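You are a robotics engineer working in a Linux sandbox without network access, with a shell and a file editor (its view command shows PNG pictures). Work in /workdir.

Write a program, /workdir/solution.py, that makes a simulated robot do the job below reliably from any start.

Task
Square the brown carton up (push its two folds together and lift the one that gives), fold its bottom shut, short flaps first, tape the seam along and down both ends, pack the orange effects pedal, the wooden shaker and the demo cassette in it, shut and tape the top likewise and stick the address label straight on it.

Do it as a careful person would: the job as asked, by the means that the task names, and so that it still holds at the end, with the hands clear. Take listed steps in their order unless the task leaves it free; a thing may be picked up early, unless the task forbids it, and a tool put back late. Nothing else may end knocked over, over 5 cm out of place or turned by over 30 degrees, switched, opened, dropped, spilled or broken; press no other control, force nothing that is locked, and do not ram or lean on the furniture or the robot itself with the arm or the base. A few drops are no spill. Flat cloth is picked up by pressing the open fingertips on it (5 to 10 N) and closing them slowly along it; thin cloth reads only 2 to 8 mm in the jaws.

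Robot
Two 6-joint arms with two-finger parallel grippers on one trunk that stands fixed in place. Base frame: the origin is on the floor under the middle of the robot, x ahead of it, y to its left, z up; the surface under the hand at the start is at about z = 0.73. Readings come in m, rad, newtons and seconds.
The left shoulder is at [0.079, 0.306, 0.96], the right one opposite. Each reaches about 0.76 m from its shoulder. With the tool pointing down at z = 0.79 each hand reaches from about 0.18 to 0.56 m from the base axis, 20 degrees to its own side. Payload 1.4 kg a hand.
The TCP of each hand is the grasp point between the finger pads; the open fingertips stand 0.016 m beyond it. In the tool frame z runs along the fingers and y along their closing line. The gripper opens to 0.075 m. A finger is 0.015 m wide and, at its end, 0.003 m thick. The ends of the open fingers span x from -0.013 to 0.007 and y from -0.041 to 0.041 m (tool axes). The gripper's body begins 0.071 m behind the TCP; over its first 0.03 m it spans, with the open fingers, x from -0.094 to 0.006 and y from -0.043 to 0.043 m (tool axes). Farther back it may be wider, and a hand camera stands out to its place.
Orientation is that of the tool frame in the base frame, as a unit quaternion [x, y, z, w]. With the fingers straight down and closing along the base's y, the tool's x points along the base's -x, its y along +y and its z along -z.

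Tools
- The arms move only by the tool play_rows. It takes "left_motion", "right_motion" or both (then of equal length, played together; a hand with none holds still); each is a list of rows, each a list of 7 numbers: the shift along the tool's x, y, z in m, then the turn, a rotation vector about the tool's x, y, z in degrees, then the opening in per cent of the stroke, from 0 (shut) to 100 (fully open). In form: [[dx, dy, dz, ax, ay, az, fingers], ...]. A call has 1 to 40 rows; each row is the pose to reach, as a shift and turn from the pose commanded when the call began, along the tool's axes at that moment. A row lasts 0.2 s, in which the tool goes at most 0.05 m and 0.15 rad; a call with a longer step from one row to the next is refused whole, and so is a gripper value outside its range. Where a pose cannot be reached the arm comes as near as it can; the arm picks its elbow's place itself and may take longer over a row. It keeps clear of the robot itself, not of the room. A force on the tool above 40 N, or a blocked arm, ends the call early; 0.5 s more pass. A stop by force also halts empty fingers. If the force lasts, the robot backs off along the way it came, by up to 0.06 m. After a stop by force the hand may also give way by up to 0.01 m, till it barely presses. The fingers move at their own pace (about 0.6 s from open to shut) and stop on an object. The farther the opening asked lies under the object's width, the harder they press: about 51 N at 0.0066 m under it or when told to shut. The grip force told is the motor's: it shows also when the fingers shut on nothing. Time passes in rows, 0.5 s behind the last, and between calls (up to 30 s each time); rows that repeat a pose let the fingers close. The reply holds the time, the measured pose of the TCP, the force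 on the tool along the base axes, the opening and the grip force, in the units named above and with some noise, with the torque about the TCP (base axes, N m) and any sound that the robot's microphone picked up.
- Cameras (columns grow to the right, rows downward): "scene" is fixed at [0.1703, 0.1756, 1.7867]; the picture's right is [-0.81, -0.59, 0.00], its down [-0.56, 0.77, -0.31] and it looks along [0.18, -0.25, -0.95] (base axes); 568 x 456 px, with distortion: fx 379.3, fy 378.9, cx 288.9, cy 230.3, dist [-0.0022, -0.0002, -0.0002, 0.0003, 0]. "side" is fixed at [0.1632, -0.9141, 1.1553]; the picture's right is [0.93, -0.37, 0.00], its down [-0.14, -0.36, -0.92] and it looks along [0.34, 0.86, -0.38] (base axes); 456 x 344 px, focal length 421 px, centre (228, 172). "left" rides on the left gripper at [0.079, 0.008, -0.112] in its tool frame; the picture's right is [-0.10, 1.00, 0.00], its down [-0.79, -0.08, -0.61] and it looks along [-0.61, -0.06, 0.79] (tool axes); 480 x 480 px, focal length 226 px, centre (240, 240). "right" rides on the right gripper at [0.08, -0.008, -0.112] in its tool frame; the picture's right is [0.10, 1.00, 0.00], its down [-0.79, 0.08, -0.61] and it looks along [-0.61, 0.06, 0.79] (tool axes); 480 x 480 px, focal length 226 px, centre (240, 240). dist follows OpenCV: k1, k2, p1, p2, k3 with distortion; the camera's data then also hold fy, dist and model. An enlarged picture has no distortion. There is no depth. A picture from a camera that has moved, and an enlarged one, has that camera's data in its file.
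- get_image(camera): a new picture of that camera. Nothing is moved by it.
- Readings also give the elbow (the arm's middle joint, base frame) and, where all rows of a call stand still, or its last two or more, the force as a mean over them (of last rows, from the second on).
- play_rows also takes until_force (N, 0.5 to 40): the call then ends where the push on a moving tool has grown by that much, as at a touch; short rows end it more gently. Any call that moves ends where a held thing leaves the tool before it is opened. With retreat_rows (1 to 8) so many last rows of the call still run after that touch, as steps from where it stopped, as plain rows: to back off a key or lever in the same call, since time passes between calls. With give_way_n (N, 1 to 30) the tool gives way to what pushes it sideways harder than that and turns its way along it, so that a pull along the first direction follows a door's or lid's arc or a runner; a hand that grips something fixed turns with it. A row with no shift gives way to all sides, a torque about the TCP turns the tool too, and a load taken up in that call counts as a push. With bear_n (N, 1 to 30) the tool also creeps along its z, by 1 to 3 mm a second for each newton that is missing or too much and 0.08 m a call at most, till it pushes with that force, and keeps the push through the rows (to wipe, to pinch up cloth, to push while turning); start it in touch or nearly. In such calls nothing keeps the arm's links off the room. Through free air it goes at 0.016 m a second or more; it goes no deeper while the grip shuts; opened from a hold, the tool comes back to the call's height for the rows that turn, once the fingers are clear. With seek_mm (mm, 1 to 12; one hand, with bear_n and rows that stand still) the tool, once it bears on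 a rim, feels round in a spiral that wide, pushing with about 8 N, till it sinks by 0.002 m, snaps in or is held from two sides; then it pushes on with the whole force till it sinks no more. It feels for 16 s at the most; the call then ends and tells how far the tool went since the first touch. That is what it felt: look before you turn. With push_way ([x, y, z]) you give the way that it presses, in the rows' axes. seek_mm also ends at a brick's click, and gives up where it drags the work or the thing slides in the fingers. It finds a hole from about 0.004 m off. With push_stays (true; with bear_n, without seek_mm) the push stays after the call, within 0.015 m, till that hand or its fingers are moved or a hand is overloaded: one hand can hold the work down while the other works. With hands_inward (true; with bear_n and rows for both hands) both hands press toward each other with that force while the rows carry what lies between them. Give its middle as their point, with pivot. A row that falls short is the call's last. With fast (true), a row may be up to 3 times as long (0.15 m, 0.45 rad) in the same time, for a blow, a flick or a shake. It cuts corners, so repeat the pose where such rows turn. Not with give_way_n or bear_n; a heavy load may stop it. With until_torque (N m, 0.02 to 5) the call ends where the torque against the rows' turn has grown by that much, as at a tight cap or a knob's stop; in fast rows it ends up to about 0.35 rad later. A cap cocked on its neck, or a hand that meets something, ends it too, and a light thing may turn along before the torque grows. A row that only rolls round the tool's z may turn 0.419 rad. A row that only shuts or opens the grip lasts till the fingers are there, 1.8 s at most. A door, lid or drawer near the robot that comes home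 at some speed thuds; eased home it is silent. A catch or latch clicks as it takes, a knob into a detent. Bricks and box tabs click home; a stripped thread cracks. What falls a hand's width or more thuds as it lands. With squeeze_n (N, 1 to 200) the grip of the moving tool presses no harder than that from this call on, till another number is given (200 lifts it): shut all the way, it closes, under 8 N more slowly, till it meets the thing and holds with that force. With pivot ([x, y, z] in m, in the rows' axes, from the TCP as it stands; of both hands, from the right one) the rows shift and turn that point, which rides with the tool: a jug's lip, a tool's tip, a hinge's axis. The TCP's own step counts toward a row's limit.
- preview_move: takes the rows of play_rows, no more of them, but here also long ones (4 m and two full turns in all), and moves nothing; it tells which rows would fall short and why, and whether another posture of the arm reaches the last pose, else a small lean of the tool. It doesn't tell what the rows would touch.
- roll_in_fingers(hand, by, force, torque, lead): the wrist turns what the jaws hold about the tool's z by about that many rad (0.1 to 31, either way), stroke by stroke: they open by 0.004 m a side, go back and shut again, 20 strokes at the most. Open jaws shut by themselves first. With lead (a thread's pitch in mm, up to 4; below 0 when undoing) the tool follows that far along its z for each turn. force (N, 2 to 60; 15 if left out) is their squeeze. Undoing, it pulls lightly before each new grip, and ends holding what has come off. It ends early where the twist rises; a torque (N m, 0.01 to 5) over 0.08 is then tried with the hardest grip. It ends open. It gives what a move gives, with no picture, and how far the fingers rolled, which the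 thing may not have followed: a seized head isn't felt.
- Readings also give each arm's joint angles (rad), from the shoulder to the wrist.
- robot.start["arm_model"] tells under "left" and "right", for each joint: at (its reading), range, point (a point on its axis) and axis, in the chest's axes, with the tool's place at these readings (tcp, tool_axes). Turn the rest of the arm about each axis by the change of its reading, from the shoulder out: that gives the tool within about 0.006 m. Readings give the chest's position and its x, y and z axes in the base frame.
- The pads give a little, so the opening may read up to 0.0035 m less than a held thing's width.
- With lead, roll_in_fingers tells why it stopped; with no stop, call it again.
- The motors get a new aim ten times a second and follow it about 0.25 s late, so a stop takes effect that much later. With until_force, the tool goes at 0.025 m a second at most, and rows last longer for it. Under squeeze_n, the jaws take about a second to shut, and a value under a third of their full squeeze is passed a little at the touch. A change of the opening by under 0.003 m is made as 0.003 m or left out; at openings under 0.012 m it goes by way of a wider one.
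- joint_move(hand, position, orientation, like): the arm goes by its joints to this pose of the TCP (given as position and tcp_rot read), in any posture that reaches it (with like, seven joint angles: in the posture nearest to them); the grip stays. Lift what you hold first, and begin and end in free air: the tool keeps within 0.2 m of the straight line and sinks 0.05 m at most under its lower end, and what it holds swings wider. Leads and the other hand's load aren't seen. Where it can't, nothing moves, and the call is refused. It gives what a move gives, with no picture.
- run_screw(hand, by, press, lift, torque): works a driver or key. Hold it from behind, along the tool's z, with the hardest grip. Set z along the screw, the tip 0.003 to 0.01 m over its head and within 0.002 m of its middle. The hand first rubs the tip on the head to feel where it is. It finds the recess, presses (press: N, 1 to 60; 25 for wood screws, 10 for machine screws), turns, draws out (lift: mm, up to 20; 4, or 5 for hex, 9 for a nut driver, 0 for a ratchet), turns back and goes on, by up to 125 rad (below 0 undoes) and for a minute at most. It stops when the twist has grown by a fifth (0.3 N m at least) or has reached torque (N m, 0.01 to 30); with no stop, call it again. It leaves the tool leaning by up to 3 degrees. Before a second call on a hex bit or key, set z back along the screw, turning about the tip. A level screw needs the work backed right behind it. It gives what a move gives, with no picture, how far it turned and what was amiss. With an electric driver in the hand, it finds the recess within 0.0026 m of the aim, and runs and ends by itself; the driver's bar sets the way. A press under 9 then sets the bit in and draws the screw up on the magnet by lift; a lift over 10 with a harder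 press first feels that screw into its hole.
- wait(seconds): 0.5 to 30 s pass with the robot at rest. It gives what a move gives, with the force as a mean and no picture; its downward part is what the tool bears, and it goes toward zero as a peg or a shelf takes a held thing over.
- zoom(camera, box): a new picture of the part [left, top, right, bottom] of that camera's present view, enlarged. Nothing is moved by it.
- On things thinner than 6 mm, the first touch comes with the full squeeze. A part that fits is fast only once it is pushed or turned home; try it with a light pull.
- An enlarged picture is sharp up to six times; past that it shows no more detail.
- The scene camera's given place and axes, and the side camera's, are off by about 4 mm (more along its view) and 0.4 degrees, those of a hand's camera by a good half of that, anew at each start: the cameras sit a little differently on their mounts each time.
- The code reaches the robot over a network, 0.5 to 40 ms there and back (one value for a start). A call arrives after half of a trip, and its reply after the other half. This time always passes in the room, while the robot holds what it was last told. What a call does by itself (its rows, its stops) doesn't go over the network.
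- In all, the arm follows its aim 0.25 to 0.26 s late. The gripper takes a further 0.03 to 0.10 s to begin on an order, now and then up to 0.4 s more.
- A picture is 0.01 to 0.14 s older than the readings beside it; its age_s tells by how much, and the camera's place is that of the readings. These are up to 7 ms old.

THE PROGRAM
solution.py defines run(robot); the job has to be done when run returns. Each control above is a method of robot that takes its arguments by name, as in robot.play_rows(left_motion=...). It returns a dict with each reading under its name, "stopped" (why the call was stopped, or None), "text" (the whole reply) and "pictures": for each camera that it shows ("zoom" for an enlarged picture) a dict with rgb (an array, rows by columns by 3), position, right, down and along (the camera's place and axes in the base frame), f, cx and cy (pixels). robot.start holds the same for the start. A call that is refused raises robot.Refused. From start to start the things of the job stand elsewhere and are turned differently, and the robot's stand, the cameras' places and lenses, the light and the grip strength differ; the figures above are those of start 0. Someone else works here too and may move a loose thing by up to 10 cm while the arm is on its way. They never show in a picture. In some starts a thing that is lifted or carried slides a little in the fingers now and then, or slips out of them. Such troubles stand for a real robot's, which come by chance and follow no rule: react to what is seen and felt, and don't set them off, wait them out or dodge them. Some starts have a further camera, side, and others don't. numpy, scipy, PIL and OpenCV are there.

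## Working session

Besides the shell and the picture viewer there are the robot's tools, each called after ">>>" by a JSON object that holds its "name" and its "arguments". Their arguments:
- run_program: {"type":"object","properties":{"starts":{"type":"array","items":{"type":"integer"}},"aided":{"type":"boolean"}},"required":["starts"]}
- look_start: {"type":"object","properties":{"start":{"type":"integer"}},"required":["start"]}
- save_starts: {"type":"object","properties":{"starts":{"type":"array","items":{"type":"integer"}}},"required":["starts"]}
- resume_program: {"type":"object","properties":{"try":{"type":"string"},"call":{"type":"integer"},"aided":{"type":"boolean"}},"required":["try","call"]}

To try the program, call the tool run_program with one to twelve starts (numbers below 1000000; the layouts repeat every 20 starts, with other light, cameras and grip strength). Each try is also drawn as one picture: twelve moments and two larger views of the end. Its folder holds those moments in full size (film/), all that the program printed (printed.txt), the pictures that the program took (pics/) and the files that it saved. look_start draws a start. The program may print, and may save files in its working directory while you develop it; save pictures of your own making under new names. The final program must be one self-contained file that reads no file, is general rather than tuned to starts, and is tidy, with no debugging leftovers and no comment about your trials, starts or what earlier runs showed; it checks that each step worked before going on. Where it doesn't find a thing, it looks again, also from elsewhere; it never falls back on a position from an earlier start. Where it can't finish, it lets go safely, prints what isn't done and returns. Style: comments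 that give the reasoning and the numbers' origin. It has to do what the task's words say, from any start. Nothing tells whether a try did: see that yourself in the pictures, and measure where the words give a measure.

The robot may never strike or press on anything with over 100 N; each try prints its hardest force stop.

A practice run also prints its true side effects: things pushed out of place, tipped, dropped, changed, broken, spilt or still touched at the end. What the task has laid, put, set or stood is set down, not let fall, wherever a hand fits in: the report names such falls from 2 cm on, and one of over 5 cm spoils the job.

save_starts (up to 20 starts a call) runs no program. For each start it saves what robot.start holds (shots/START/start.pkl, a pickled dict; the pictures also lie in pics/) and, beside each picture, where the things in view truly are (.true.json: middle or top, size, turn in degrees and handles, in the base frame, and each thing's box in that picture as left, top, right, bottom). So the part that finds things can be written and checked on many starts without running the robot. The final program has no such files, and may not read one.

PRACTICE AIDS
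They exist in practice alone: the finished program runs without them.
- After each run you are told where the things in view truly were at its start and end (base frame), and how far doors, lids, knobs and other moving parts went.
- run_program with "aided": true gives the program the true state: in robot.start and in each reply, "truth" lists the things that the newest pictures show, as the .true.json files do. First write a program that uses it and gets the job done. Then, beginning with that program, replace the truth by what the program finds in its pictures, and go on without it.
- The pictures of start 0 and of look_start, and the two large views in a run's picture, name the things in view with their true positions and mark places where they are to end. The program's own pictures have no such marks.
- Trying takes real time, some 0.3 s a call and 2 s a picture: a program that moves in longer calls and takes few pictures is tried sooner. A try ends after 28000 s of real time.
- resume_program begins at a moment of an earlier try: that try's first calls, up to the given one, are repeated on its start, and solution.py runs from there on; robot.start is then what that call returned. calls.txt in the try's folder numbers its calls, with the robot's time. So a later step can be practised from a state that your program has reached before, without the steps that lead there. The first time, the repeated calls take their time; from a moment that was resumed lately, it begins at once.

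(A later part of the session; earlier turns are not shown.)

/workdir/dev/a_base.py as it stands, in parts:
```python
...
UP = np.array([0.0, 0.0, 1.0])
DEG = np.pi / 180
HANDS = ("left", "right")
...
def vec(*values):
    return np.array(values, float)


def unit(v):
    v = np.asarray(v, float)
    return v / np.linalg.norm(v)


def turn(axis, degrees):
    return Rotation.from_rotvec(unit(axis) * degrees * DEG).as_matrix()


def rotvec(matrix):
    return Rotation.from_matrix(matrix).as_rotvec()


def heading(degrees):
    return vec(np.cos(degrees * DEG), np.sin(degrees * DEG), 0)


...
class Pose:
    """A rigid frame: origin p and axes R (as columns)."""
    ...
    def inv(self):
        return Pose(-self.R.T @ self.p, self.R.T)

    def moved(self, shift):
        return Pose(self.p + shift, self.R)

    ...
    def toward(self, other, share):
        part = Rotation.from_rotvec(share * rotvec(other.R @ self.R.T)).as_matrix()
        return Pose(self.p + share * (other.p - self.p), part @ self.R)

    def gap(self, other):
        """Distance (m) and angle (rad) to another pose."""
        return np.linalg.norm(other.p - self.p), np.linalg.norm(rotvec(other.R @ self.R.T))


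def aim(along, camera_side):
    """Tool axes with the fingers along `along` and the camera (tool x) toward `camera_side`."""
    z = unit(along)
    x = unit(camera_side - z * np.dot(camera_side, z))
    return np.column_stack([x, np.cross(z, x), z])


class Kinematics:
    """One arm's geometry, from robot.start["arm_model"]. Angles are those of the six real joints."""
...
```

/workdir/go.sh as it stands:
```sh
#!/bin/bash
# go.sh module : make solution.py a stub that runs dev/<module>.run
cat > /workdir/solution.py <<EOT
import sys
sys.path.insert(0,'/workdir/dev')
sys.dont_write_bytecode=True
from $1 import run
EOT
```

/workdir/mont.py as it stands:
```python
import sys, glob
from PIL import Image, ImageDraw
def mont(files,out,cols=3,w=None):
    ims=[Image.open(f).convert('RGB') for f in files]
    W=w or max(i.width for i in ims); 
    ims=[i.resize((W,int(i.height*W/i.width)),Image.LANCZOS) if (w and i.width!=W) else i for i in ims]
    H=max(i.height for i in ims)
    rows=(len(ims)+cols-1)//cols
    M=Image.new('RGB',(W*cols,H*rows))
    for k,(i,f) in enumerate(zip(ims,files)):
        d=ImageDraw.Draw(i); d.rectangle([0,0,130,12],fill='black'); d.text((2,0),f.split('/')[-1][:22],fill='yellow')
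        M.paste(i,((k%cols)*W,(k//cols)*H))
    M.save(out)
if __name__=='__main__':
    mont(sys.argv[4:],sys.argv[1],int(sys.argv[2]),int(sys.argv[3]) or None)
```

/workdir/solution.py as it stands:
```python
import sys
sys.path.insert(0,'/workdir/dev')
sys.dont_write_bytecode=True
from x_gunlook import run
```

>>> {"name": "run_program", "arguments": {"starts": [0,4,7], "aided": true}}

```text
start 0: the program ran to its end; ended at 1 s after 2 calls; force stops 0; side effects: none; picture: runs/004_start0/film.png
truly, at the start (base frame, m): orange effects pedal middle [0.396, -0.019, 0.749], turned 48.0 degrees; brown carton inside top [0.394, -0.234, 0.808], turned -69.0 degrees; wooden shaker middle [0.445, 0.092, 0.748], turned -69.0 degrees; demo cassette middle [0.648, -0.266, 0.765], turned -70.0 degrees; address label middle [0.6, 0.052, 0.805], turned -88.0 degrees; woofer middle [0.365, 0.365, 0.759], turned -90.0 degrees; brass thumb nut middle [0.345, 0.463, 0.737], turned -90.0 degrees; brown carton left bottom flap middle [0.346, -0.22, 0.738], turned to 0.0 degrees (shut 90.0, open 0.0); brown carton front bottom flap middle [0.353, -0.25, 0.732], turned to 0.0 degrees (shut 90.0, open 0.0); brass thumb nut middle [0.4, 0.463, 0.737], turned -90.0 degrees; brown carton back bottom flap middle [0.405, -0.39, 0.741], turned to 0.0 degrees (shut 90.0, open 0.0); woofer ring middle [0.365, 0.245, 0.735], turned -90.0 degrees; brown carton left wall middle [0.425, -0.19, 0.738], turned to 2.0 degrees (shut 90.0, open 0.0); brown carton right bottom flap middle [0.42, -0.417, 0.734], turned to -0.0 degrees (shut 90.0, open 0.0); brown carton back wall middle [0.489, -0.359, 0.741], turned to 178.0 degrees (shut 90.0, open 0.0); plywood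 frame middle [0.54, 0.385, 0.742], turned 0.0 degrees
truly, at the end (base frame, m): brown carton middle [0.436, -0.219, 0.732], turned -69.0 degrees; orange effects pedal middle [0.396, -0.019, 0.749], turned 48.0 degrees; brown carton inside top [0.394, -0.234, 0.808], turned -69.0 degrees; wooden shaker middle [0.445, 0.092, 0.748], turned -69.0 degrees; demo cassette middle [0.648, -0.266, 0.765], turned -70.0 degrees; address label middle [0.6, 0.052, 0.805], turned -88.0 degrees; woofer middle [0.365, 0.365, 0.759], turned -90.0 degrees; brass thumb nut middle [0.345, 0.463, 0.737], turned -90.0 degrees; brass thumb nut middle [0.4, 0.463, 0.737], turned -90.0 degrees; woofer ring middle [0.365, 0.245, 0.735], turned -90.0 degrees; brown carton left bottom flap middle [0.346, -0.22, 0.738], turned to 0.0 degrees (shut 90.0, open 0.0); brown carton left wall middle [0.425, -0.19, 0.738], turned to 2.0 degrees (shut 90.0, open 0.0); brown carton front bottom flap middle [0.353, -0.25, 0.732], turned to 0.0 degrees (shut 90.0, open 0.0); plywood frame middle [0.54, 0.385, 0.742], turned 0.0 degrees; oak parts strip middle [0.375, 0.635, 0.736], turned -90.0 degrees; brown carton left top flap middle [0.505, -0.161, 0.738], turned to 0.0 degrees (shut 90.0, open 0.0)
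truly, parts that move: brown carton left bottom flap turns from 90 (shut) to 0 (open) degrees: 0 at the start, 0 to 0 on the way, 0 at the end; brown carton front bottom flap turns from 90 (shut) to 0 (open) degrees: 0 at the start, 0 to 0 on the way, 0 at the end; brown carton back bottom flap turns from 90 (shut) to 0 (open) degrees: 0 at the start, 0 to 0 on the way, 0 at the end; brown carton left wall turns from 90 (shut) to 0 (open) degrees: 2 at the start, 2 to 2 on the way, 2 at the end; brown carton right bottom flap turns from 90 (shut) to 0 (open) degrees: -0 at the start, -0 to -0 on the way, -0 at the end; brown carton back wall turns from 90 (shut) to 0 (open) degrees: 178 at the start, 178 to 178 on the way, 178 at the end; brown carton left top flap turns from 90 (shut) to 0 (open) degrees: 0 at the start, 0 to 0 on the way, 0 at the end
no gun

start 4: the program ran to its end; ended at 2 s after 2 calls; force stops 0; side effects: none; picture: runs/004_start4/film.png
truly, at the start (base frame, m): brown carton middle [0.398, -0.048, 0.732], turned -96.0 degrees; orange effects pedal middle [0.445, 0.14, 0.749], turned 12.0 degrees; brown carton inside top [0.353, -0.043, 0.808], turned -96.0 degrees; wooden shaker middle [0.326, 0.231, 0.748], turned 129.0 degrees; demo cassette middle [0.584, -0.083, 0.765], turned -125.0 degrees; address label middle [0.576, 0.176, 0.805], turned -105.0 degrees; woofer middle [0.365, 0.465, 0.759], turned -90.0 degrees; brass thumb nut middle [0.345, 0.563, 0.737], turned -90.0 degrees; brass thumb nut middle [0.4, 0.563, 0.737], turned -90.0 degrees; woofer ring middle [0.365, 0.345, 0.735], turned -90.0 degrees; red tape gun middle [0.442, -0.421, 0.759], turned 16.0 degrees; brown carton right bottom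 flap middle [0.294, -0.218, 0.734], turned to -0.0 degrees (shut 90.0, open 0.0); brown carton right wall middle [0.378, -0.227, 0.734], turned to 2.0 degrees (shut 90.0, open 0.0); plywood frame middle [0.54, 0.485, 0.742], turned 0.0 degrees; oak parts strip middle [0.375, 0.735, 0.736], turned -90.0 degrees; brown carton back bottom flap middle [0.293, -0.188, 0.741], turned to 0.0 degrees (shut 90.0, open 0.0)
truly, at the end (base frame, m): brown carton middle [0.398, -0.048, 0.732], turned -96.0 degrees; orange effects pedal middle [0.445, 0.14, 0.749], turned 12.0 degrees; brown carton inside top [0.353, -0.043, 0.808], turned -96.0 degrees; wooden shaker middle [0.326, 0.231, 0.748], turned 129.0 degrees; demo cassette middle [0.584, -0.083, 0.765], turned -125.0 degrees; address label middle [0.576, 0.176, 0.805], turned -105.0 degrees; woofer middle [0.365, 0.465, 0.759], turned -90.0 degrees; brown carton left bottom flap middle [0.316, -0.009, 0.738], turned to 0.0 degrees (shut 90.0, open 0.0); brown carton front bottom flap middle [0.309, -0.039, 0.732], turned to 0.0 degrees (shut 90.0, open 0.0); brass thumb nut middle [0.345, 0.563, 0.737], turned -90.0 degrees; brown carton left wall middle [0.401, -0.018, 0.738], turned to 2.0 degrees (shut 90.0, open 0.0); brown carton back bottom flap middle [0.293, -0.188, 0.741], turned to 0.0 degrees (shut 90.0, open 0.0); brass thumb nut middle [0.4, 0.563, 0.737], turned -90.0 degrees; woofer ring middle [0.365, 0.345, 0.735], turned -90.0 degrees; brown carton back wall middle [0.382, -0.197, 0.741], turned to 178.0 degrees (shut 90.0, open 0.0); brown carton left top flap middle [0.485, -0.027, 0.738], turned to 0.0 degrees (shut 90.0, open 0.0)
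truly, parts that move: brown carton right bottom flap turns from 90 (shut) to 0 (open) degrees: -0 at the start, -0 to -0 on the way, -0 at the end; brown carton right wall turns from 90 (shut) to 0 (open) degrees: 2 at the start, 2 to 2 on the way, 2 at the end; brown carton back bottom flap turns from 90 (shut) to 0 (open) degrees: 0 at the start, 0 to 0 on the way, 0 at the end; brown carton left bottom flap turns from 90 (shut) to 0 (open) degrees: 0 at the start, 0 to 0 on the way, 0 at the end; brown carton front bottom flap turns from 90 (shut) to 0 (open) degrees: 0 at the start, 0 to 0 on the way, 0 at the end; brown carton left wall turns from 90 (shut) to 0 (open) degrees: 2 at the start, 2 to 2 on the way, 2 at the end; brown carton back wall turns from 90 (shut) to 0 (open) degrees: 178 at the start, 178 to 178 on the way, 178 at the end; brown carton left top flap turns from 90 (shut) to 0 (open) degrees: 0 at the start, 0 to 0 on the way, 0 at the end
no gun

start 7: the program crashed; ended at 0 s after 1 calls; force stops 0; side effects: none; picture: runs/004_start7/film.png
truly, at the start (base frame, m): brown carton middle [0.393, -0.221, 0.732], turned -76.0 degrees; orange effects pedal middle [0.253, -0.033, 0.749], turned -16.0 degrees; brown carton inside top [0.35, -0.232, 0.808], turned -76.0 degrees; wooden shaker middle [0.369, 0.05, 0.748], turned 47.0 degrees; demo cassette middle [0.588, -0.193, 0.765], turned -73.0 degrees; address label middle [0.493, 0.063, 0.805], turned -69.0 degrees; brown carton left bottom flap middle [0.303, -0.213, 0.738], turned to 0.0 degrees (shut 90.0, open 0.0); brown carton front bottom flap middle [0.307, -0.243, 0.732], turned to 0.0 degrees (shut 90.0, open 0.0); brown carton left wall middle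 [0.385, -0.192, 0.738], turned to 2.0 degrees (shut 90.0, open 0.0); brown carton back bottom flap middle [0.344, -0.388, 0.741], turned to 0.0 degrees (shut 90.0, open 0.0); woofer ring middle [0.315, 0.245, 0.735], turned -90.0 degrees; brown carton back wall middle [0.43, -0.366, 0.741], turned to 178.0 degrees (shut 90.0, open 0.0); brown carton right bottom flap middle [0.355, -0.416, 0.734], turned to -0.0 degrees (shut 90.0, open 0.0); brown carton left top flap middle [0.467, -0.171, 0.738], turned to 0.0 degrees (shut 90.0, open 0.0); label feeder middle [0.517, 0.072, 0.767], turned -69.0 degrees; brown carton front top flap middle [0.479, -0.199, 0.732], turned to 0.0 degrees (shut 90.0, open 0.0)
truly, at the end (base frame, m): brown carton middle [0.393, -0.221, 0.732], turned -76.0 degrees; orange effects pedal middle [0.253, -0.033, 0.749], turned -16.0 degrees; brown carton inside top [0.35, -0.232, 0.808], turned -76.0 degrees; wooden shaker middle [0.369, 0.05, 0.748], turned 47.0 degrees; demo cassette middle [0.588, -0.193, 0.765], turned -73.0 degrees; address label middle [0.493, 0.063, 0.805], turned -69.0 degrees; brown carton left bottom flap middle [0.303, -0.213, 0.738], turned to 0.0 degrees (shut 90.0, open 0.0); brown carton front bottom flap middle [0.307, -0.243, 0.732], turned to 0.0 degrees (shut 90.0, open 0.0); brown carton left wall middle [0.385, -0.192, 0.738], turned to 2.0 degrees (shut 90.0, open 0.0); brown carton back bottom flap middle [0.344, -0.388, 0.741], turned to 0.0 degrees (shut 90.0, open 0.0); woofer ring middle [0.315, 0.245, 0.735], turned -90.0 degrees; brown carton back wall middle [0.43, -0.366, 0.741], turned to 178.0 degrees (shut 90.0, open 0.0); brown carton right bottom flap middle [0.355, -0.416, 0.734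], turned to -0.0 degrees (shut 90.0, open 0.0); brown carton left top flap middle [0.467, -0.171, 0.738], turned to 0.0 degrees (shut 90.0, open 0.0); label feeder middle [0.517, 0.072, 0.767], turned -69.0 degrees; brown carton front top flap middle [0.479, -0.199, 0.732], turned to 0.0 degrees (shut 90.0, open 0.0)
truly, parts that move: brown carton left bottom flap turns from 90 (shut) to 0 (open) degrees: 0 at the start, 0 to 0 on the way, 0 at the end; brown carton front bottom flap turns from 90 (shut) to 0 (open) degrees: 0 at the start, 0 to 0 on the way, 0 at the end; brown carton left wall turns from 90 (shut) to 0 (open) degrees: 2 at the start, 2 to 2 on the way, 2 at the end; brown carton back bottom flap turns from 90 (shut) to 0 (open) degrees: 0 at the start, 0 to 0 on the way, 0 at the end; brown carton back wall turns from 90 (shut) to 0 (open) degrees: 178 at the start, 178 to 178 on the way, 178 at the end; brown carton right bottom flap turns from 90 (shut) to 0 (open) degrees: -0 at the start, -0 to -0 on the way, -0 at the end; brown carton left top flap turns from 90 (shut) to 0 (open) degrees: 0 at the start, 0 to 0 on the way, 0 at the end; brown carton front top flap turns from 90 (shut) to 0 (open) degrees: 0 at the start, 0 to 0 on the way, 0 at the end
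Traceback (most recent call last):
  File "/workdir/dev/x_gunlook.py", line 6, in run
    robot.joint_move(hand='right',position=[0.30,-0.05,0.98],orientation=[0,1,0,0])
    ~~~~~~~~~~~~~~~~^^^^^^^^^^^^^^^^^^^^^^^^^^^^^^^^^^^^^^^^^^^^^^^^^^^^^^^^^^^^^^^
Refused: it found no way there; nothing moved
```

```bash
cd /workdir; cat > dev/b_body.py <<'EOF'
import re
from a_base import *


class View:
    """A picture with its camera: maps between pixels and the base frame."""

    def __init__(self, data):
        self.rgb = np.ascontiguousarray(data["rgb"])
        axes = np.column_stack([data["right"], data["down"], data["along"]])
        self.pose = Pose(data["position"], Rotation.from_matrix(axes).as_matrix())
        self.f = vec(data["f"], data.get("fy", data["f"]))
        self.c = vec(data["cx"], data["cy"])
        self.dist = np.array(data.get("dist", np.zeros(5)), float)

    def pixel(self, points):
        d = self.pose.inv()(points)
        xy = d[..., :2] / np.maximum(d[..., 2:], 1e-3)
        if self.dist.any():
            k1, k2, p1, p2, k3 = self.dist
            x, y = xy[..., 0], xy[..., 1]
            r2 = np.minimum(x * x + y * y, 1.5)
            radial = 1 + r2 * (k1 + r2 * (k2 + r2 * k3))
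            xy = np.stack([x * radial + 2 * p1 * x * y + p2 * (r2 + 2 * x * x),
                           y * radial + p1 * (r2 + 2 * y * y) + 2 * p2 * x * y], -1)
        return xy * self.f + self.c - 0.5

    def ray(self, pixels):
        xy = (np.asarray(pixels, float) + 0.5 - self.c) / self.f
        if self.dist.any():
            xy = cv2.undistortPoints(xy.reshape(-1, 1, 2), np.eye(3), self.dist).reshape(xy.shape)
        return np.concatenate([xy, np.ones_like(xy[..., :1])], -1) @ self.pose.R.T

    def hit(self, pixels, z):
        """Where the pixels' rays meet the level z."""
        d = self.ray(pixels)
        return self.pose.p + d * ((z - self.pose.p[2]) / d[..., 2:])


class Body:
    """The robot's controls in absolute poses. Keeps track of the commanded pose of each hand."""

    def __init__(self, robot):
        self.robot = robot
        self.state = dict(robot.start)
        self.pictures = {name: View(data) for name, data in robot.start["pictures"].items()}
        chest = Pose(self.state["chest position"], np.array(self.state["chest axes"]).T)
        self.arm = {h: Kinematics(robot.start["arm_model"][h], chest) for h in HANDS}
        self.cmd = {h: self.pose(h) for h in HANDS}
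        self.grip = {h: 100.0 for h in HANDS}

    def call(self, name, **arguments):
        reply = getattr(self.robot, name)(**arguments)
        self.state.update(reply)
        return reply

    def pose(self, hand):
        return Pose(self.state[hand + "_position"], Rotation.from_quat(self.state[hand + "_tcp_rot"]).as_matrix())

    def joints(self, hand):
        return np.array(self.state[hand + "_joint angles"])[Kinematics.REAL]

    def force(self, hand):
        return np.array(self.state[hand + "_force"])

    def width(self, hand):
        return self.state[hand + "_grip_width"]

    def picture(self, camera):
        return View(self.call("get_image", camera=camera)["pictures"][camera])

    def zoom(self, camera, box):
        return View(self.call("zoom", camera=camera, box=[float(b) for b in box])["pictures"]["zoom"])

    def wait(self, seconds=0.5):
        self.call("wait", seconds=seconds)

    def jump(self, hand, pose, like=None):
        """Go by the joints. This also sets the commanded pose to a known value."""
        extra = {} if like is None else {"like": np.insert(like, 2, 0.0).tolist()}
        self.call("joint_move", hand=hand, position=pose.p.tolist(),
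                  orientation=Rotation.from_matrix(pose.R).as_quat().tolist(), **extra)
        self.cmd[hand] = pose

    def move(self, paths, speed=0.15, spin=35.0, hold=0, **options):
        """Lead the hands through their lists of poses (m/s, degrees/s); both keep in step.

        A number in a list is a new opening in per cent. Returns why the move was stopped, or None.
        """
        paths = {h: list(p) if isinstance(p, (list, tuple)) else [p] for h, p in paths.items()}
        now = {h: (self.cmd[h], self.grip[h]) for h in paths}
        rows = []
        for k in range(max(len(p) for p in paths.values())):
            goal, count = dict(now), 1
            for h, path in paths.items():
                if k < len(path) and isinstance(path[k], Pose):
                    goal[h] = (path[k], now[h][1])
                    far, angle = now[h][0].gap(path[k])
                    # A row lasts 0.2 s and may go 0.05 m and 0.15 rad.
                    count = max(count, int(np.ceil(max(far / min(0.2 * speed, 0.048),
                                                       angle / min(0.2 * spin * DEG, 0.145)) - 1e-6)))
                elif k < len(path):
                    goal[h] = (now[h][0], float(path[k]))
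            rows += [{h: (now[h][0].toward(goal[h][0], i / count), goal[h][1]) for h in paths}
                     for i in range(1, count + 1)]
            now = goal
        rows += [now] * hold
        for first in range(0, len(rows), 40):
            stopped = self.play(rows[first:first + 40], options)
            if stopped:
                return stopped
        return None

    def play(self, rows, options):
        motions = {}
        for h in rows[0]:
            back = self.cmd[h].inv()
            steps = [(back * row[h][0], row[h][1]) for row in rows]
            motions[h + "_motion"] = [[*s.p.tolist(), *(rotvec(s.R) / DEG).tolist(), g] for s, g in steps]
        reply = self.call("play_rows", **motions, **options)
        stopped = reply["stopped"]
        found = re.search(r"row (\d+)", stopped or "")
        k = min(int(found.group(1)), len(rows)) - 1 if found else len(rows) - 1
        for h in rows[0]:
            start, (end, self.grip[h]) = rows[k - 1][h][0] if k else self.cmd[h], rows[k][h]
            if stopped:
                # The command is left on the stopped row's line, as far along as the tool got.
                line = end.p - start.p
                share = (self.pose(h).p - start.p) @ line / max(line @ line, 1e-8)
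                end = start.toward(end, float(np.clip(share, -3, 1)))
            self.cmd[h] = end
        return stopped
EOF
cat > dev/dbg.py <<'EOF'
import pickle, os, json
from b_body import *
from PIL import Image
np.set_printoptions(precision=4,suppress=True,linewidth=200)
_log=None
def log(*a):
    global _log
    if _log is None: _log=open('log.txt','a')
    print(*a,file=_log); _log.flush()
def save(name,rgb): Image.fromarray(np.ascontiguousarray(rgb)).save(name if name.endswith('.png') else name+'.png')
def st(b,h,tag=''):
    P=b.pose(h); e=P.p-b.cmd[h].p
    log(f"[{b.robot._n} t={b.state['t']:.0f}] {tag} {h}: p",np.round(P.p,4),'lag',np.round(e*1000,1),'rot',np.round(rotvec(P.R@b.cmd[h].R.T)/DEG,1),'F',b.force(h),'w',b.width(h),'q',np.round(b.joints(h),2), b.state.get('stopped') or '')
def look(b,cam,X,s):
    v=b.pictures[cam]; u=v.pixel(X); h=s*v.f[0]/v.pose.inv()(X)[2]
    try: return b.zoom(cam,[u[0]-h,u[1]-h,u[0]+h,u[1]+h])
    except b.robot.Refused as e: log('zoom refused',e)
def handlook(b,cam,X,s):
    b.pictures[cam]=View(dict(rgb=np.zeros((480,480,3),np.uint8),position=(0,0,0),right=(1,0,0),down=(0,1,0),along=(0,0,1),f=226,cx=240,cy=240))
    sg=1 if cam=='left' else -1
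    Rm=Rotation.from_matrix(np.column_stack([[-0.1*sg,1,0],[-0.79,-0.08*sg,-0.61],[-0.61,-0.06*sg,0.79]])).as_matrix()
    b.pictures[cam].pose=b.pose(cam)*Pose([0.08,0.008*sg,-0.112],Rm)
    return look(b,cam,X,s)
def truth(b,word):
    return [t for t in b.state.get('truth') or [] if word in t['name']]
def angles(b,tag=''):
    log(tag,' '.join(f"{t['name'].replace('brown carton ','').replace(' flap','')}={t['now']:.0f}" for t in b.state.get('truth') or [] if 'now' in t))
EOF
cat > dev/x_gunlook.py <<'EOF'
from dbg import *
def run(robot):
    b=Body(robot)
    G=Pose([0.442,-0.421,0.759],turn(UP,16))
    H=np.array([0.357,-0.463,0.759])
    look(b,'scene',G(0.125,0,0),0.05)
    look(b,'scene',G(0,0,0),0.17); log(truth(b,'gun'))
    look(b,'side',G(0.125,0,0),0.05)
    R=aim(-UP,-heading(16))
    g=Pose(H+0.03*heading(16),R)
    b.jump('right',g.moved(0.1*UP)); st(b,'right')
    b.picture('right')
    b.move({'right':[g,0]},speed=0.08,hold=4); st(b,'right','grasp')
    b.picture('right')
    b.move({'right':g.moved(0.15*UP)},speed=0.08,hold=3); st(b,'right','lift')
    b.picture('right')
    look(b,'side',G(0,0,0.15),0.2); log(truth(b,'gun'))
    look(b,'scene',G(0,0,0.15),0.2); log(truth(b,'gun'))
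EOF
```

```text
(no output)
```

>>> {"name": "run_program", "arguments": {"starts": [4], "aided": true}}

```text
start 4: the program ran to its end; ended at 8 s after 11 calls; force stops 0; side effects: pk gun is still touched; picture: runs/005_start4/film.png
truly, at the start (base frame, m): brown carton middle [0.398, -0.048, 0.732], turned -96.0 degrees; orange effects pedal middle [0.445, 0.14, 0.749], turned 12.0 degrees; brown carton inside top [0.353, -0.043, 0.808], turned -96.0 degrees; wooden shaker middle [0.326, 0.231, 0.748], turned 129.0 degrees; demo cassette middle [0.584, -0.083, 0.765], turned -125.0 degrees; address label middle [0.576, 0.176, 0.805], turned -105.0 degrees; woofer middle [0.365, 0.465, 0.759], turned -90.0 degrees; brass thumb nut middle [0.345, 0.563, 0.737], turned -90.0 degrees; brass thumb nut middle [0.4, 0.563, 0.737], turned -90.0 degrees; woofer ring middle [0.365, 0.345, 0.735], turned -90.0 degrees; red tape gun middle [0.442, -0.421, 0.759], turned 16.0 degrees; brown carton right bottom flap middle [0.294, -0.218, 0.734], turned to -0.0 degrees (shut 90.0, open 0.0); brown carton right wall middle [0.378, -0.227, 0.734], turned to 2.0 degrees (shut 90.0, open 0.0); plywood frame middle [0.54, 0.485, 0.742], turned 0.0 degrees; oak parts strip middle [0.375, 0.735, 0.736], turned -90.0 degrees; brown carton back bottom flap middle [0.293, -0.188, 0.741], turned to 0.0 degrees (shut 90.0, open 0.0)
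truly, at the end (base frame, m): brown carton middle [0.398, -0.048, 0.732], turned -96.0 degrees; orange effects pedal middle [0.445, 0.14, 0.749], turned 12.0 degrees; brown carton inside top [0.353, -0.043, 0.808], turned -96.0 degrees; wooden shaker middle [0.326, 0.231, 0.748], turned 129.0 degrees; demo cassette middle [0.584, -0.083, 0.765], turned -125.0 degrees; address label middle [0.576, 0.176, 0.805], turned -105.0 degrees; red tape gun middle [0.436, -0.423, 0.893], turned 13.0 degrees; woofer middle [0.365, 0.465, 0.759], turned -90.0 degrees; brass thumb nut middle [0.345, 0.563, 0.737], turned -90.0 degrees; brown carton right wall middle [0.378, -0.227, 0.734], turned to 2.0 degrees (shut 90.0, open 0.0); brass thumb nut middle [0.4, 0.563, 0.737], turned -90.0 degrees; woofer ring middle [0.365, 0.345, 0.735], turned -90.0 degrees; brown carton right top flap middle [0.463, -0.236, 0.734], turned to -0.0 degrees (shut 90.0, open 0.0); brown carton right bottom flap middle [0.294, -0.218, 0.734], turned to -0.0 degrees (shut 90.0, open 0.0); brown carton back wall middle [0.382, -0.197, 0.741], turned to 178.0 degrees (shut 90.0, open 0.0); brown carton back top flap middle [0.47, -0.207, 0.741], turned to 0.0 degrees (shut 90.0, open 0.0)
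truly, parts that move: brown carton right bottom flap turns from 90 (shut) to 0 (open) degrees: -0 at the start, -0 to -0 on the way, -0 at the end; brown carton right wall turns from 90 (shut) to 0 (open) degrees: 2 at the start, 2 to 2 on the way, 2 at the end; brown carton back bottom flap turns from 90 (shut) to 0 (open) degrees: 0 at the start, 0 to 0 on the way, 0 at the end; brown carton back wall turns from 90 (shut) to 0 (open) degrees: 178 at the start, 178 to 178 on the way, 178 at the end; brown carton back top flap turns from 90 (shut) to 0 (open) degrees: 0 at the start, 0 to 0 on the way, 0 at the end; brown carton right top flap turns from 90 (shut) to 0 (open) degrees: -0 at the start, -0 to -0 on the way, -0 at the end
```

```bash
cd /workdir; cat runs/005_start4/log.txt | cut -c1-300; python3 mont.py v/a.png 3 0 runs/005_start4/pics/0{0[1-9],1[0-9]}*.png 2>&1 | tail -1;  python3 mont.py v/a.png 3 0 $(ls runs/005_start4/pics/*.png | grep -v 000_)
```

```text
[{'name': 'red tape gun', 'centre': [0.442, -0.421, 0.759], 'size': [0.307, 0.125, 0.058], 'yaw': 16.0, 'tilt': 0, 'foot_top_z': [0.73, 0.788], 'handles': [[0.357, -0.463, 0.759]]}]
[5 t=1]  right: p [ 0.3827 -0.4554  0.8589] lag [-3.1 -0.7 -0.1] rot [ 0.   0.6 -0.5] F [-1.   0.8  0.3] w 0.0751 q [-0.37  0.55  1.61  0.99  1.57 -0.64] 
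[7 t=5] grasp right: p [ 0.386  -0.4547  0.7602] lag [0.2 0.  1.2] rot [ 0.   0.  -0.1] F [-1.1  0.4  0.2] w 0.0218 q [-0.37  0.74  1.74  0.67  1.57 -0.65] 
[9 t=8] lift right: p [ 0.379  -0.4535  0.8975] lag [ -6.8   1.2 -11.5] rot [ 0.5  2.7 -0.1] F [-0.2 -0.6 -4.2] w 0.0218 q [-0.37  0.53  1.49  1.17  1.58 -0.65] 
[{'name': 'red tape gun', 'centre': [0.436, -0.423, 0.893], 'size': [0.307, 0.125, 0.058], 'yaw': 13.0, 'tilt': 3, 'foot_top_z': [0.855, 0.931], 'handles': [[0.349, -0.461, 0.897]]}]
[{'name': 'red tape gun', 'centre': [0.436, -0.423, 0.893], 'size': [0.307, 0.125, 0.058], 'yaw': 13.0, 'tilt': 3, 'foot_top_z': [0.855, 0.931], 'handles': [[0.349, -0.461, 0.897]]}]
```

View /workdir/v/a.png

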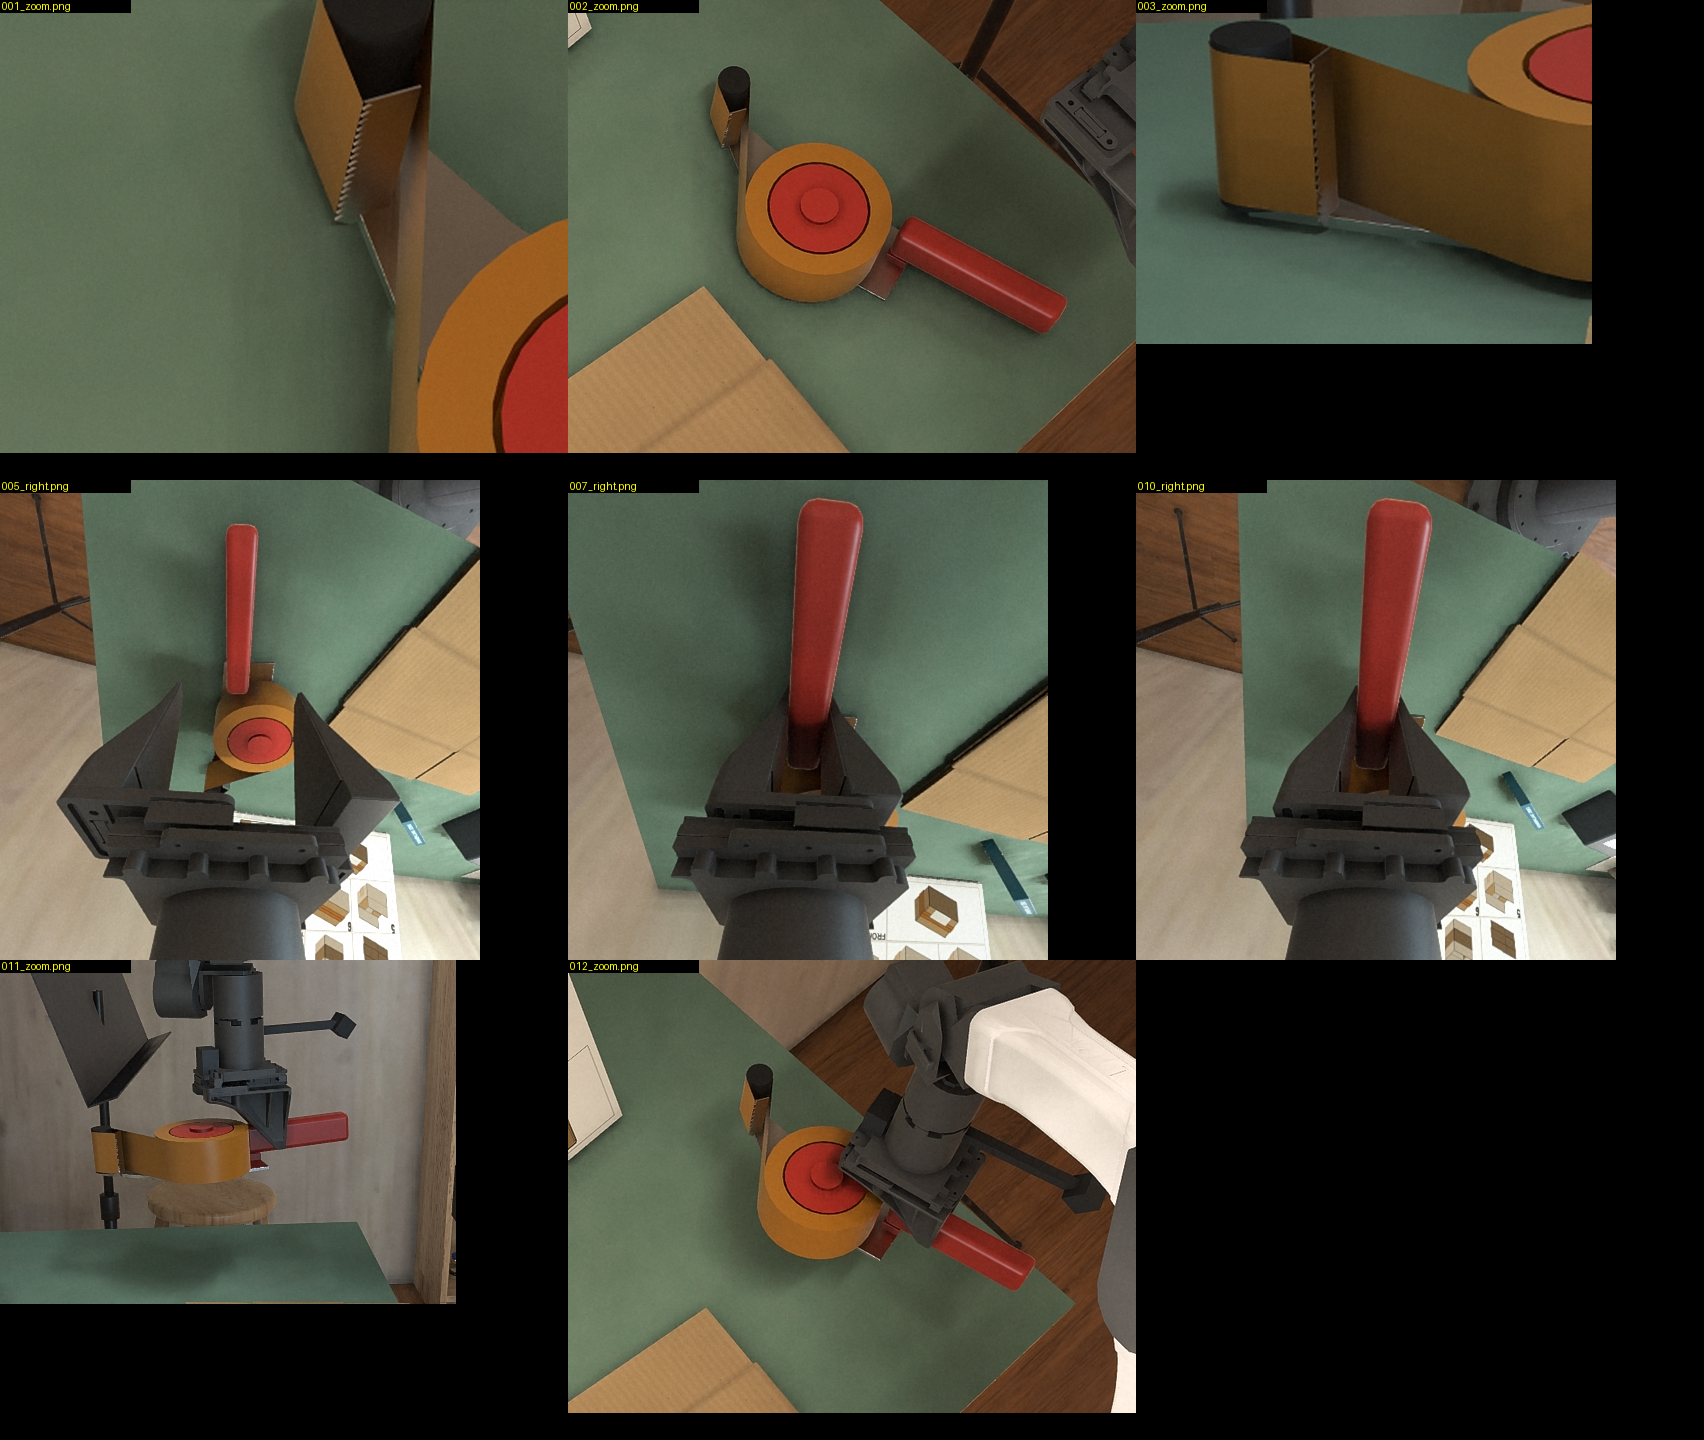

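```bash
cd /workdir; cat > dev/off.py <<'EOF'
import sys; sys.path.insert(0,'/workdir/dev')
from dbg import *
import glob
def load(path):
    d=json.load(open(path[:-4]+'.json')); d['rgb']=np.array(Image.open(path).convert('RGB')); return View(d)
def ortho(v,F,xr,yr,res=0.0005,grid=0.01):
    xs=np.arange(xr[0],xr[1],res); ys=np.arange(yr[1],yr[0],-res)
    X,Y=np.meshgrid(xs,ys); P=F(np.stack([X,Y,0*X],-1)); u=v.pixel(P).astype(np.float32)
    im=cv2.remap(v.rgb,u[...,0],u[...,1],cv2.INTER_CUBIC)
    if grid:
        o=im.copy()
        for x in np.arange(np.ceil(xr[0]/grid),xr[1]/grid):
            c=int(round((x*grid-xr[0])/res)); cv2.line(o,(c,0),(c,len(ys)),(255,255,0) if x%5==0 else (255,255,255),1)
            if x%5==0: cv2.putText(im,f'{x*grid*1000:.0f}',(c+2,12),0,0.4,(255,255,0));cv2.putText(o,f'{x*grid*1000:.0f}',(c+2,12),0,0.4,(255,255,0))
        for y in np.arange(np.ceil(yr[0]/grid),yr[1]/grid):
            c=int(round((yr[1]-y*grid)/res)); cv2.line(o,(0,c),(len(xs),c),(255,255,0) if y%5==0 else (255,255,255),1)
            if y%5==0: cv2.putText(im,f'{y*grid*1000:.0f}',(2,c-2),0,0.4,(255,255,0));cv2.putText(o,f'{y*grid*1000:.0f}',(2,c-2),0,0.4,(255,255,0))
        im=cv2.addWeighted(im,0.8,o,0.2,0)
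    return im
EOF
python3 - <<'EOF'
import sys; sys.path.insert(0,'/workdir/dev')
from off import *
v=load('runs/005_start4/pics/002_zoom.png')
G=Pose([0.442,-0.421,0.784],turn(UP,16))
a=ortho(v,G,(-0.17,0.17),(-0.08,0.08),0.00025)
v=load('runs/005_start4/pics/001_zoom.png')
b=ortho(v,G,(0.04,0.17),(-0.08,0.02),0.00025/1.6)
M=np.zeros((a.shape[0]+b.shape[0],a.shape[1],3),np.uint8); M[:a.shape[0]]=a; M[a.shape[0]:,:b.shape[1]]=b
save('v/a.png',np.clip(M*1.4,0,255).astype(np.uint8))
EOF
```

```text
(no output)
```

View /workdir/v/a.png

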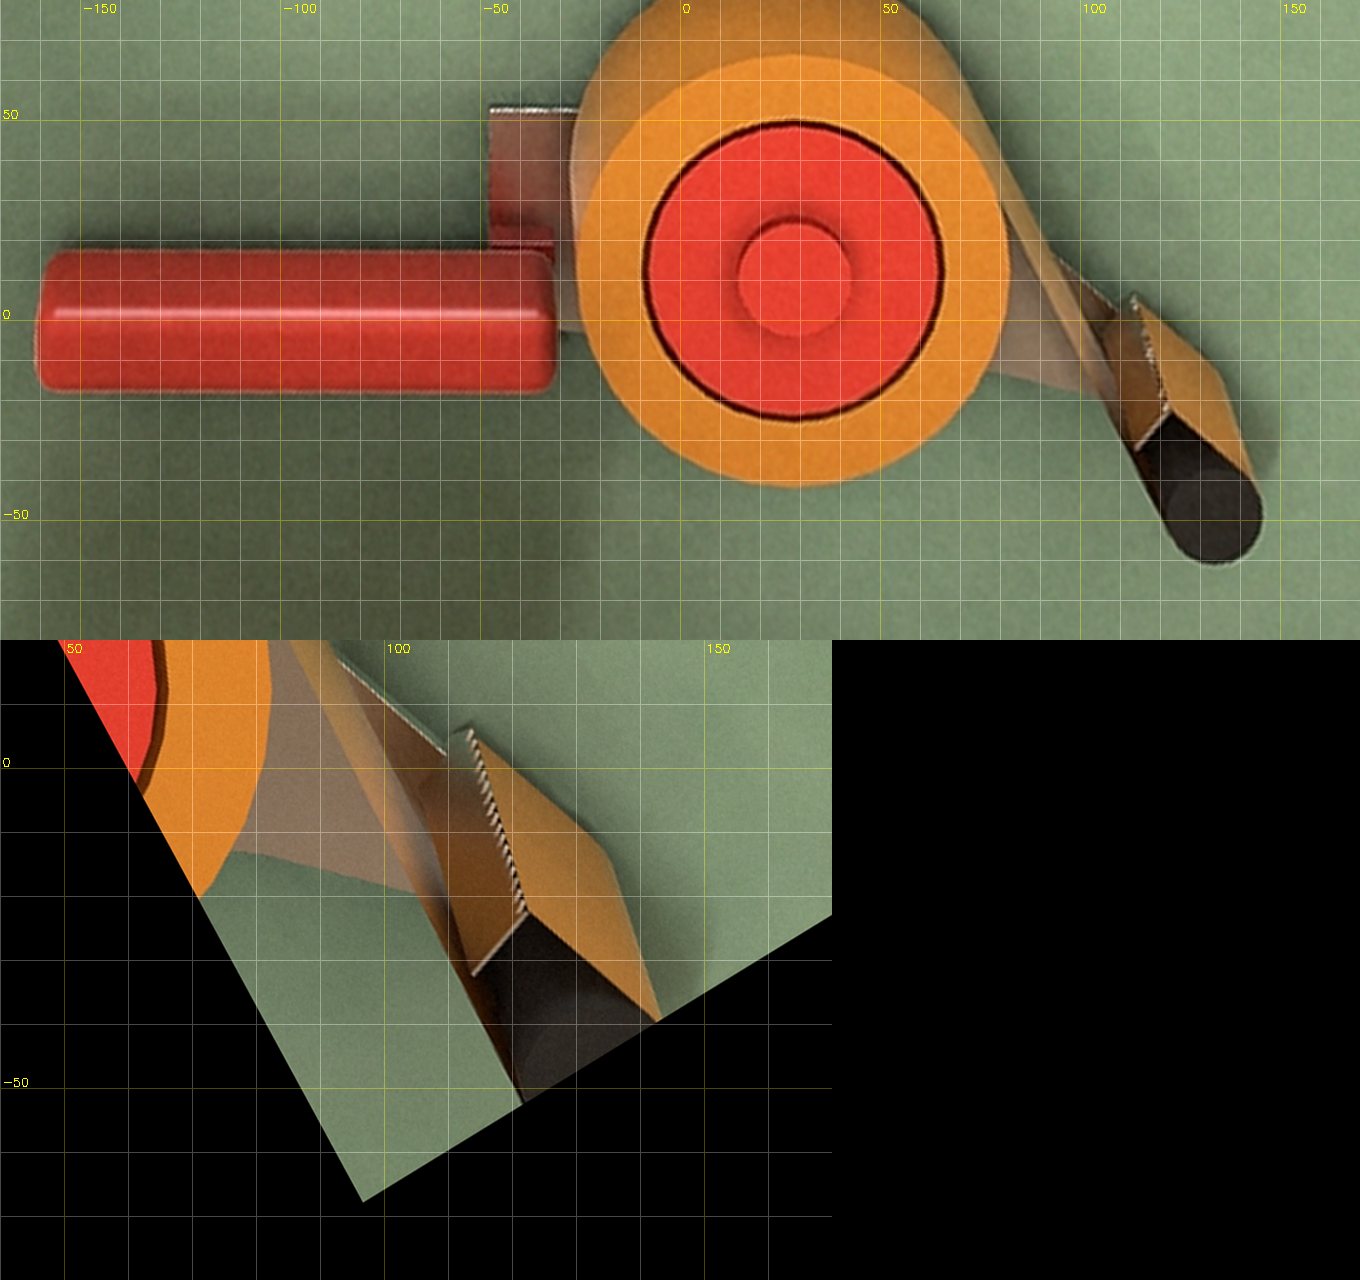

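```bash
cd /workdir
cat > dev/x_grip.py <<'EOF'
from dbg import *
def run(robot):
    b=Body(robot)
    cam=b.pictures['scene'].pose.p
    p=vec(0.42,-0.1,1.05)
    up=unit(cam-p)
    z=unit(vec(1,0.3,0)-up*(vec(1,0.3,0)@up))
    for name,side in [('top',up),('side',np.cross(up,z))]:
        P=Pose(p,aim(z,side))
        b.jump('right',P); b.wait(); st(b,'right')
        for g in (100,0):
            b.move({'right':[g]},hold=4)
            v=look(b,'scene',P(0,0,-0.07),0.13)
            pickle.dump((v,b.pose('right')),open(f'{name}{g}.pkl','wb'))
EOF
./go.sh x_grip
```

```text
(no output)
```

>>> {"name": "run_program", "arguments": {"starts": [4]}}

```text
start 4: the program crashed; ended at 0 s after 1 calls; force stops 0; side effects: none; picture: runs/006_start4/film.png
truly, at the start (base frame, m): brown carton middle [0.398, -0.048, 0.732], turned -96.0 degrees; orange effects pedal middle [0.445, 0.14, 0.749], turned 12.0 degrees; brown carton inside top [0.353, -0.043, 0.808], turned -96.0 degrees; wooden shaker middle [0.326, 0.231, 0.748], turned 129.0 degrees; demo cassette middle [0.584, -0.083, 0.765], turned -125.0 degrees; address label middle [0.576, 0.176, 0.805], turned -105.0 degrees; woofer middle [0.365, 0.465, 0.759], turned -90.0 degrees; brass thumb nut middle [0.345, 0.563, 0.737], turned -90.0 degrees; brass thumb nut middle [0.4, 0.563, 0.737], turned -90.0 degrees; woofer ring middle [0.365, 0.345, 0.735], turned -90.0 degrees; red tape gun middle [0.442, -0.421, 0.759], turned 16.0 degrees; brown carton right bottom flap middle [0.294, -0.218, 0.734], turned to -0.0 degrees (shut 90.0, open 0.0); brown carton right wall middle [0.378, -0.227, 0.734], turned to 2.0 degrees (shut 90.0, open 0.0); plywood frame middle [0.54, 0.485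, 0.742], turned 0.0 degrees; oak parts strip middle [0.375, 0.735, 0.736], turned -90.0 degrees; brown carton back bottom flap middle [0.293, -0.188, 0.741], turned to 0.0 degrees (shut 90.0, open 0.0)
truly, at the end (base frame, m): brown carton middle [0.398, -0.048, 0.732], turned -96.0 degrees; orange effects pedal middle [0.445, 0.14, 0.749], turned 12.0 degrees; brown carton inside top [0.353, -0.043, 0.808], turned -96.0 degrees; wooden shaker middle [0.326, 0.231, 0.748], turned 129.0 degrees; demo cassette middle [0.584, -0.083, 0.765], turned -125.0 degrees; address label middle [0.576, 0.176, 0.805], turned -105.0 degrees; woofer middle [0.365, 0.465, 0.759], turned -90.0 degrees; brass thumb nut middle [0.345, 0.563, 0.737], turned -90.0 degrees; brass thumb nut middle [0.4, 0.563, 0.737], turned -90.0 degrees; woofer ring middle [0.365, 0.345, 0.735], turned -90.0 degrees; red tape gun middle [0.442, -0.421, 0.759], turned 16.0 degrees; brown carton right bottom flap middle [0.294, -0.218, 0.734], turned to -0.0 degrees (shut 90.0, open 0.0); brown carton right wall middle [0.378, -0.227, 0.734], turned to 2.0 degrees (shut 90.0, open 0.0); plywood frame middle [0.54, 0.485, 0.742], turned 0.0 degrees; oak parts strip middle [0.375, 0.735, 0.736], turned -90.0 degrees; brown carton back bottom flap middle [0.293, -0.188, 0.741], turned to 0.0 degrees (shut 90.0, open 0.0)
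truly, parts that move: brown carton right bottom flap turns from 90 (shut) to 0 (open) degrees: -0 at the start, -0 to -0 on the way, -0 at the end; brown carton right wall turns from 90 (shut) to 0 (open) degrees: 2 at the start, 2 to 2 on the way, 2 at the end; brown carton back bottom flap turns from 90 (shut) to 0 (open) degrees: 0 at the start, 0 to 0 on the way, 0 at the end
Traceback (most recent call last):
  File "/workdir/dev/x_grip.py", line 10, in run
    b.jump('right',P); b.wait(); st(b,'right')
    ~~~~~~^^^^^^^^^^^
  File "/workdir/dev/b_body.py", line 81, in jump
    self.call("joint_move", hand=hand, position=pose.p.tolist(),
    ~~~~~~~~~^^^^^^^^^^^^^^^^^^^^^^^^^^^^^^^^^^^^^^^^^^^^^^^^^^^
  File "/workdir/dev/b_body.py", line 53, in call
    reply = getattr(self.robot, name)(**arguments)
Refused: it found no way there; nothing moved
```

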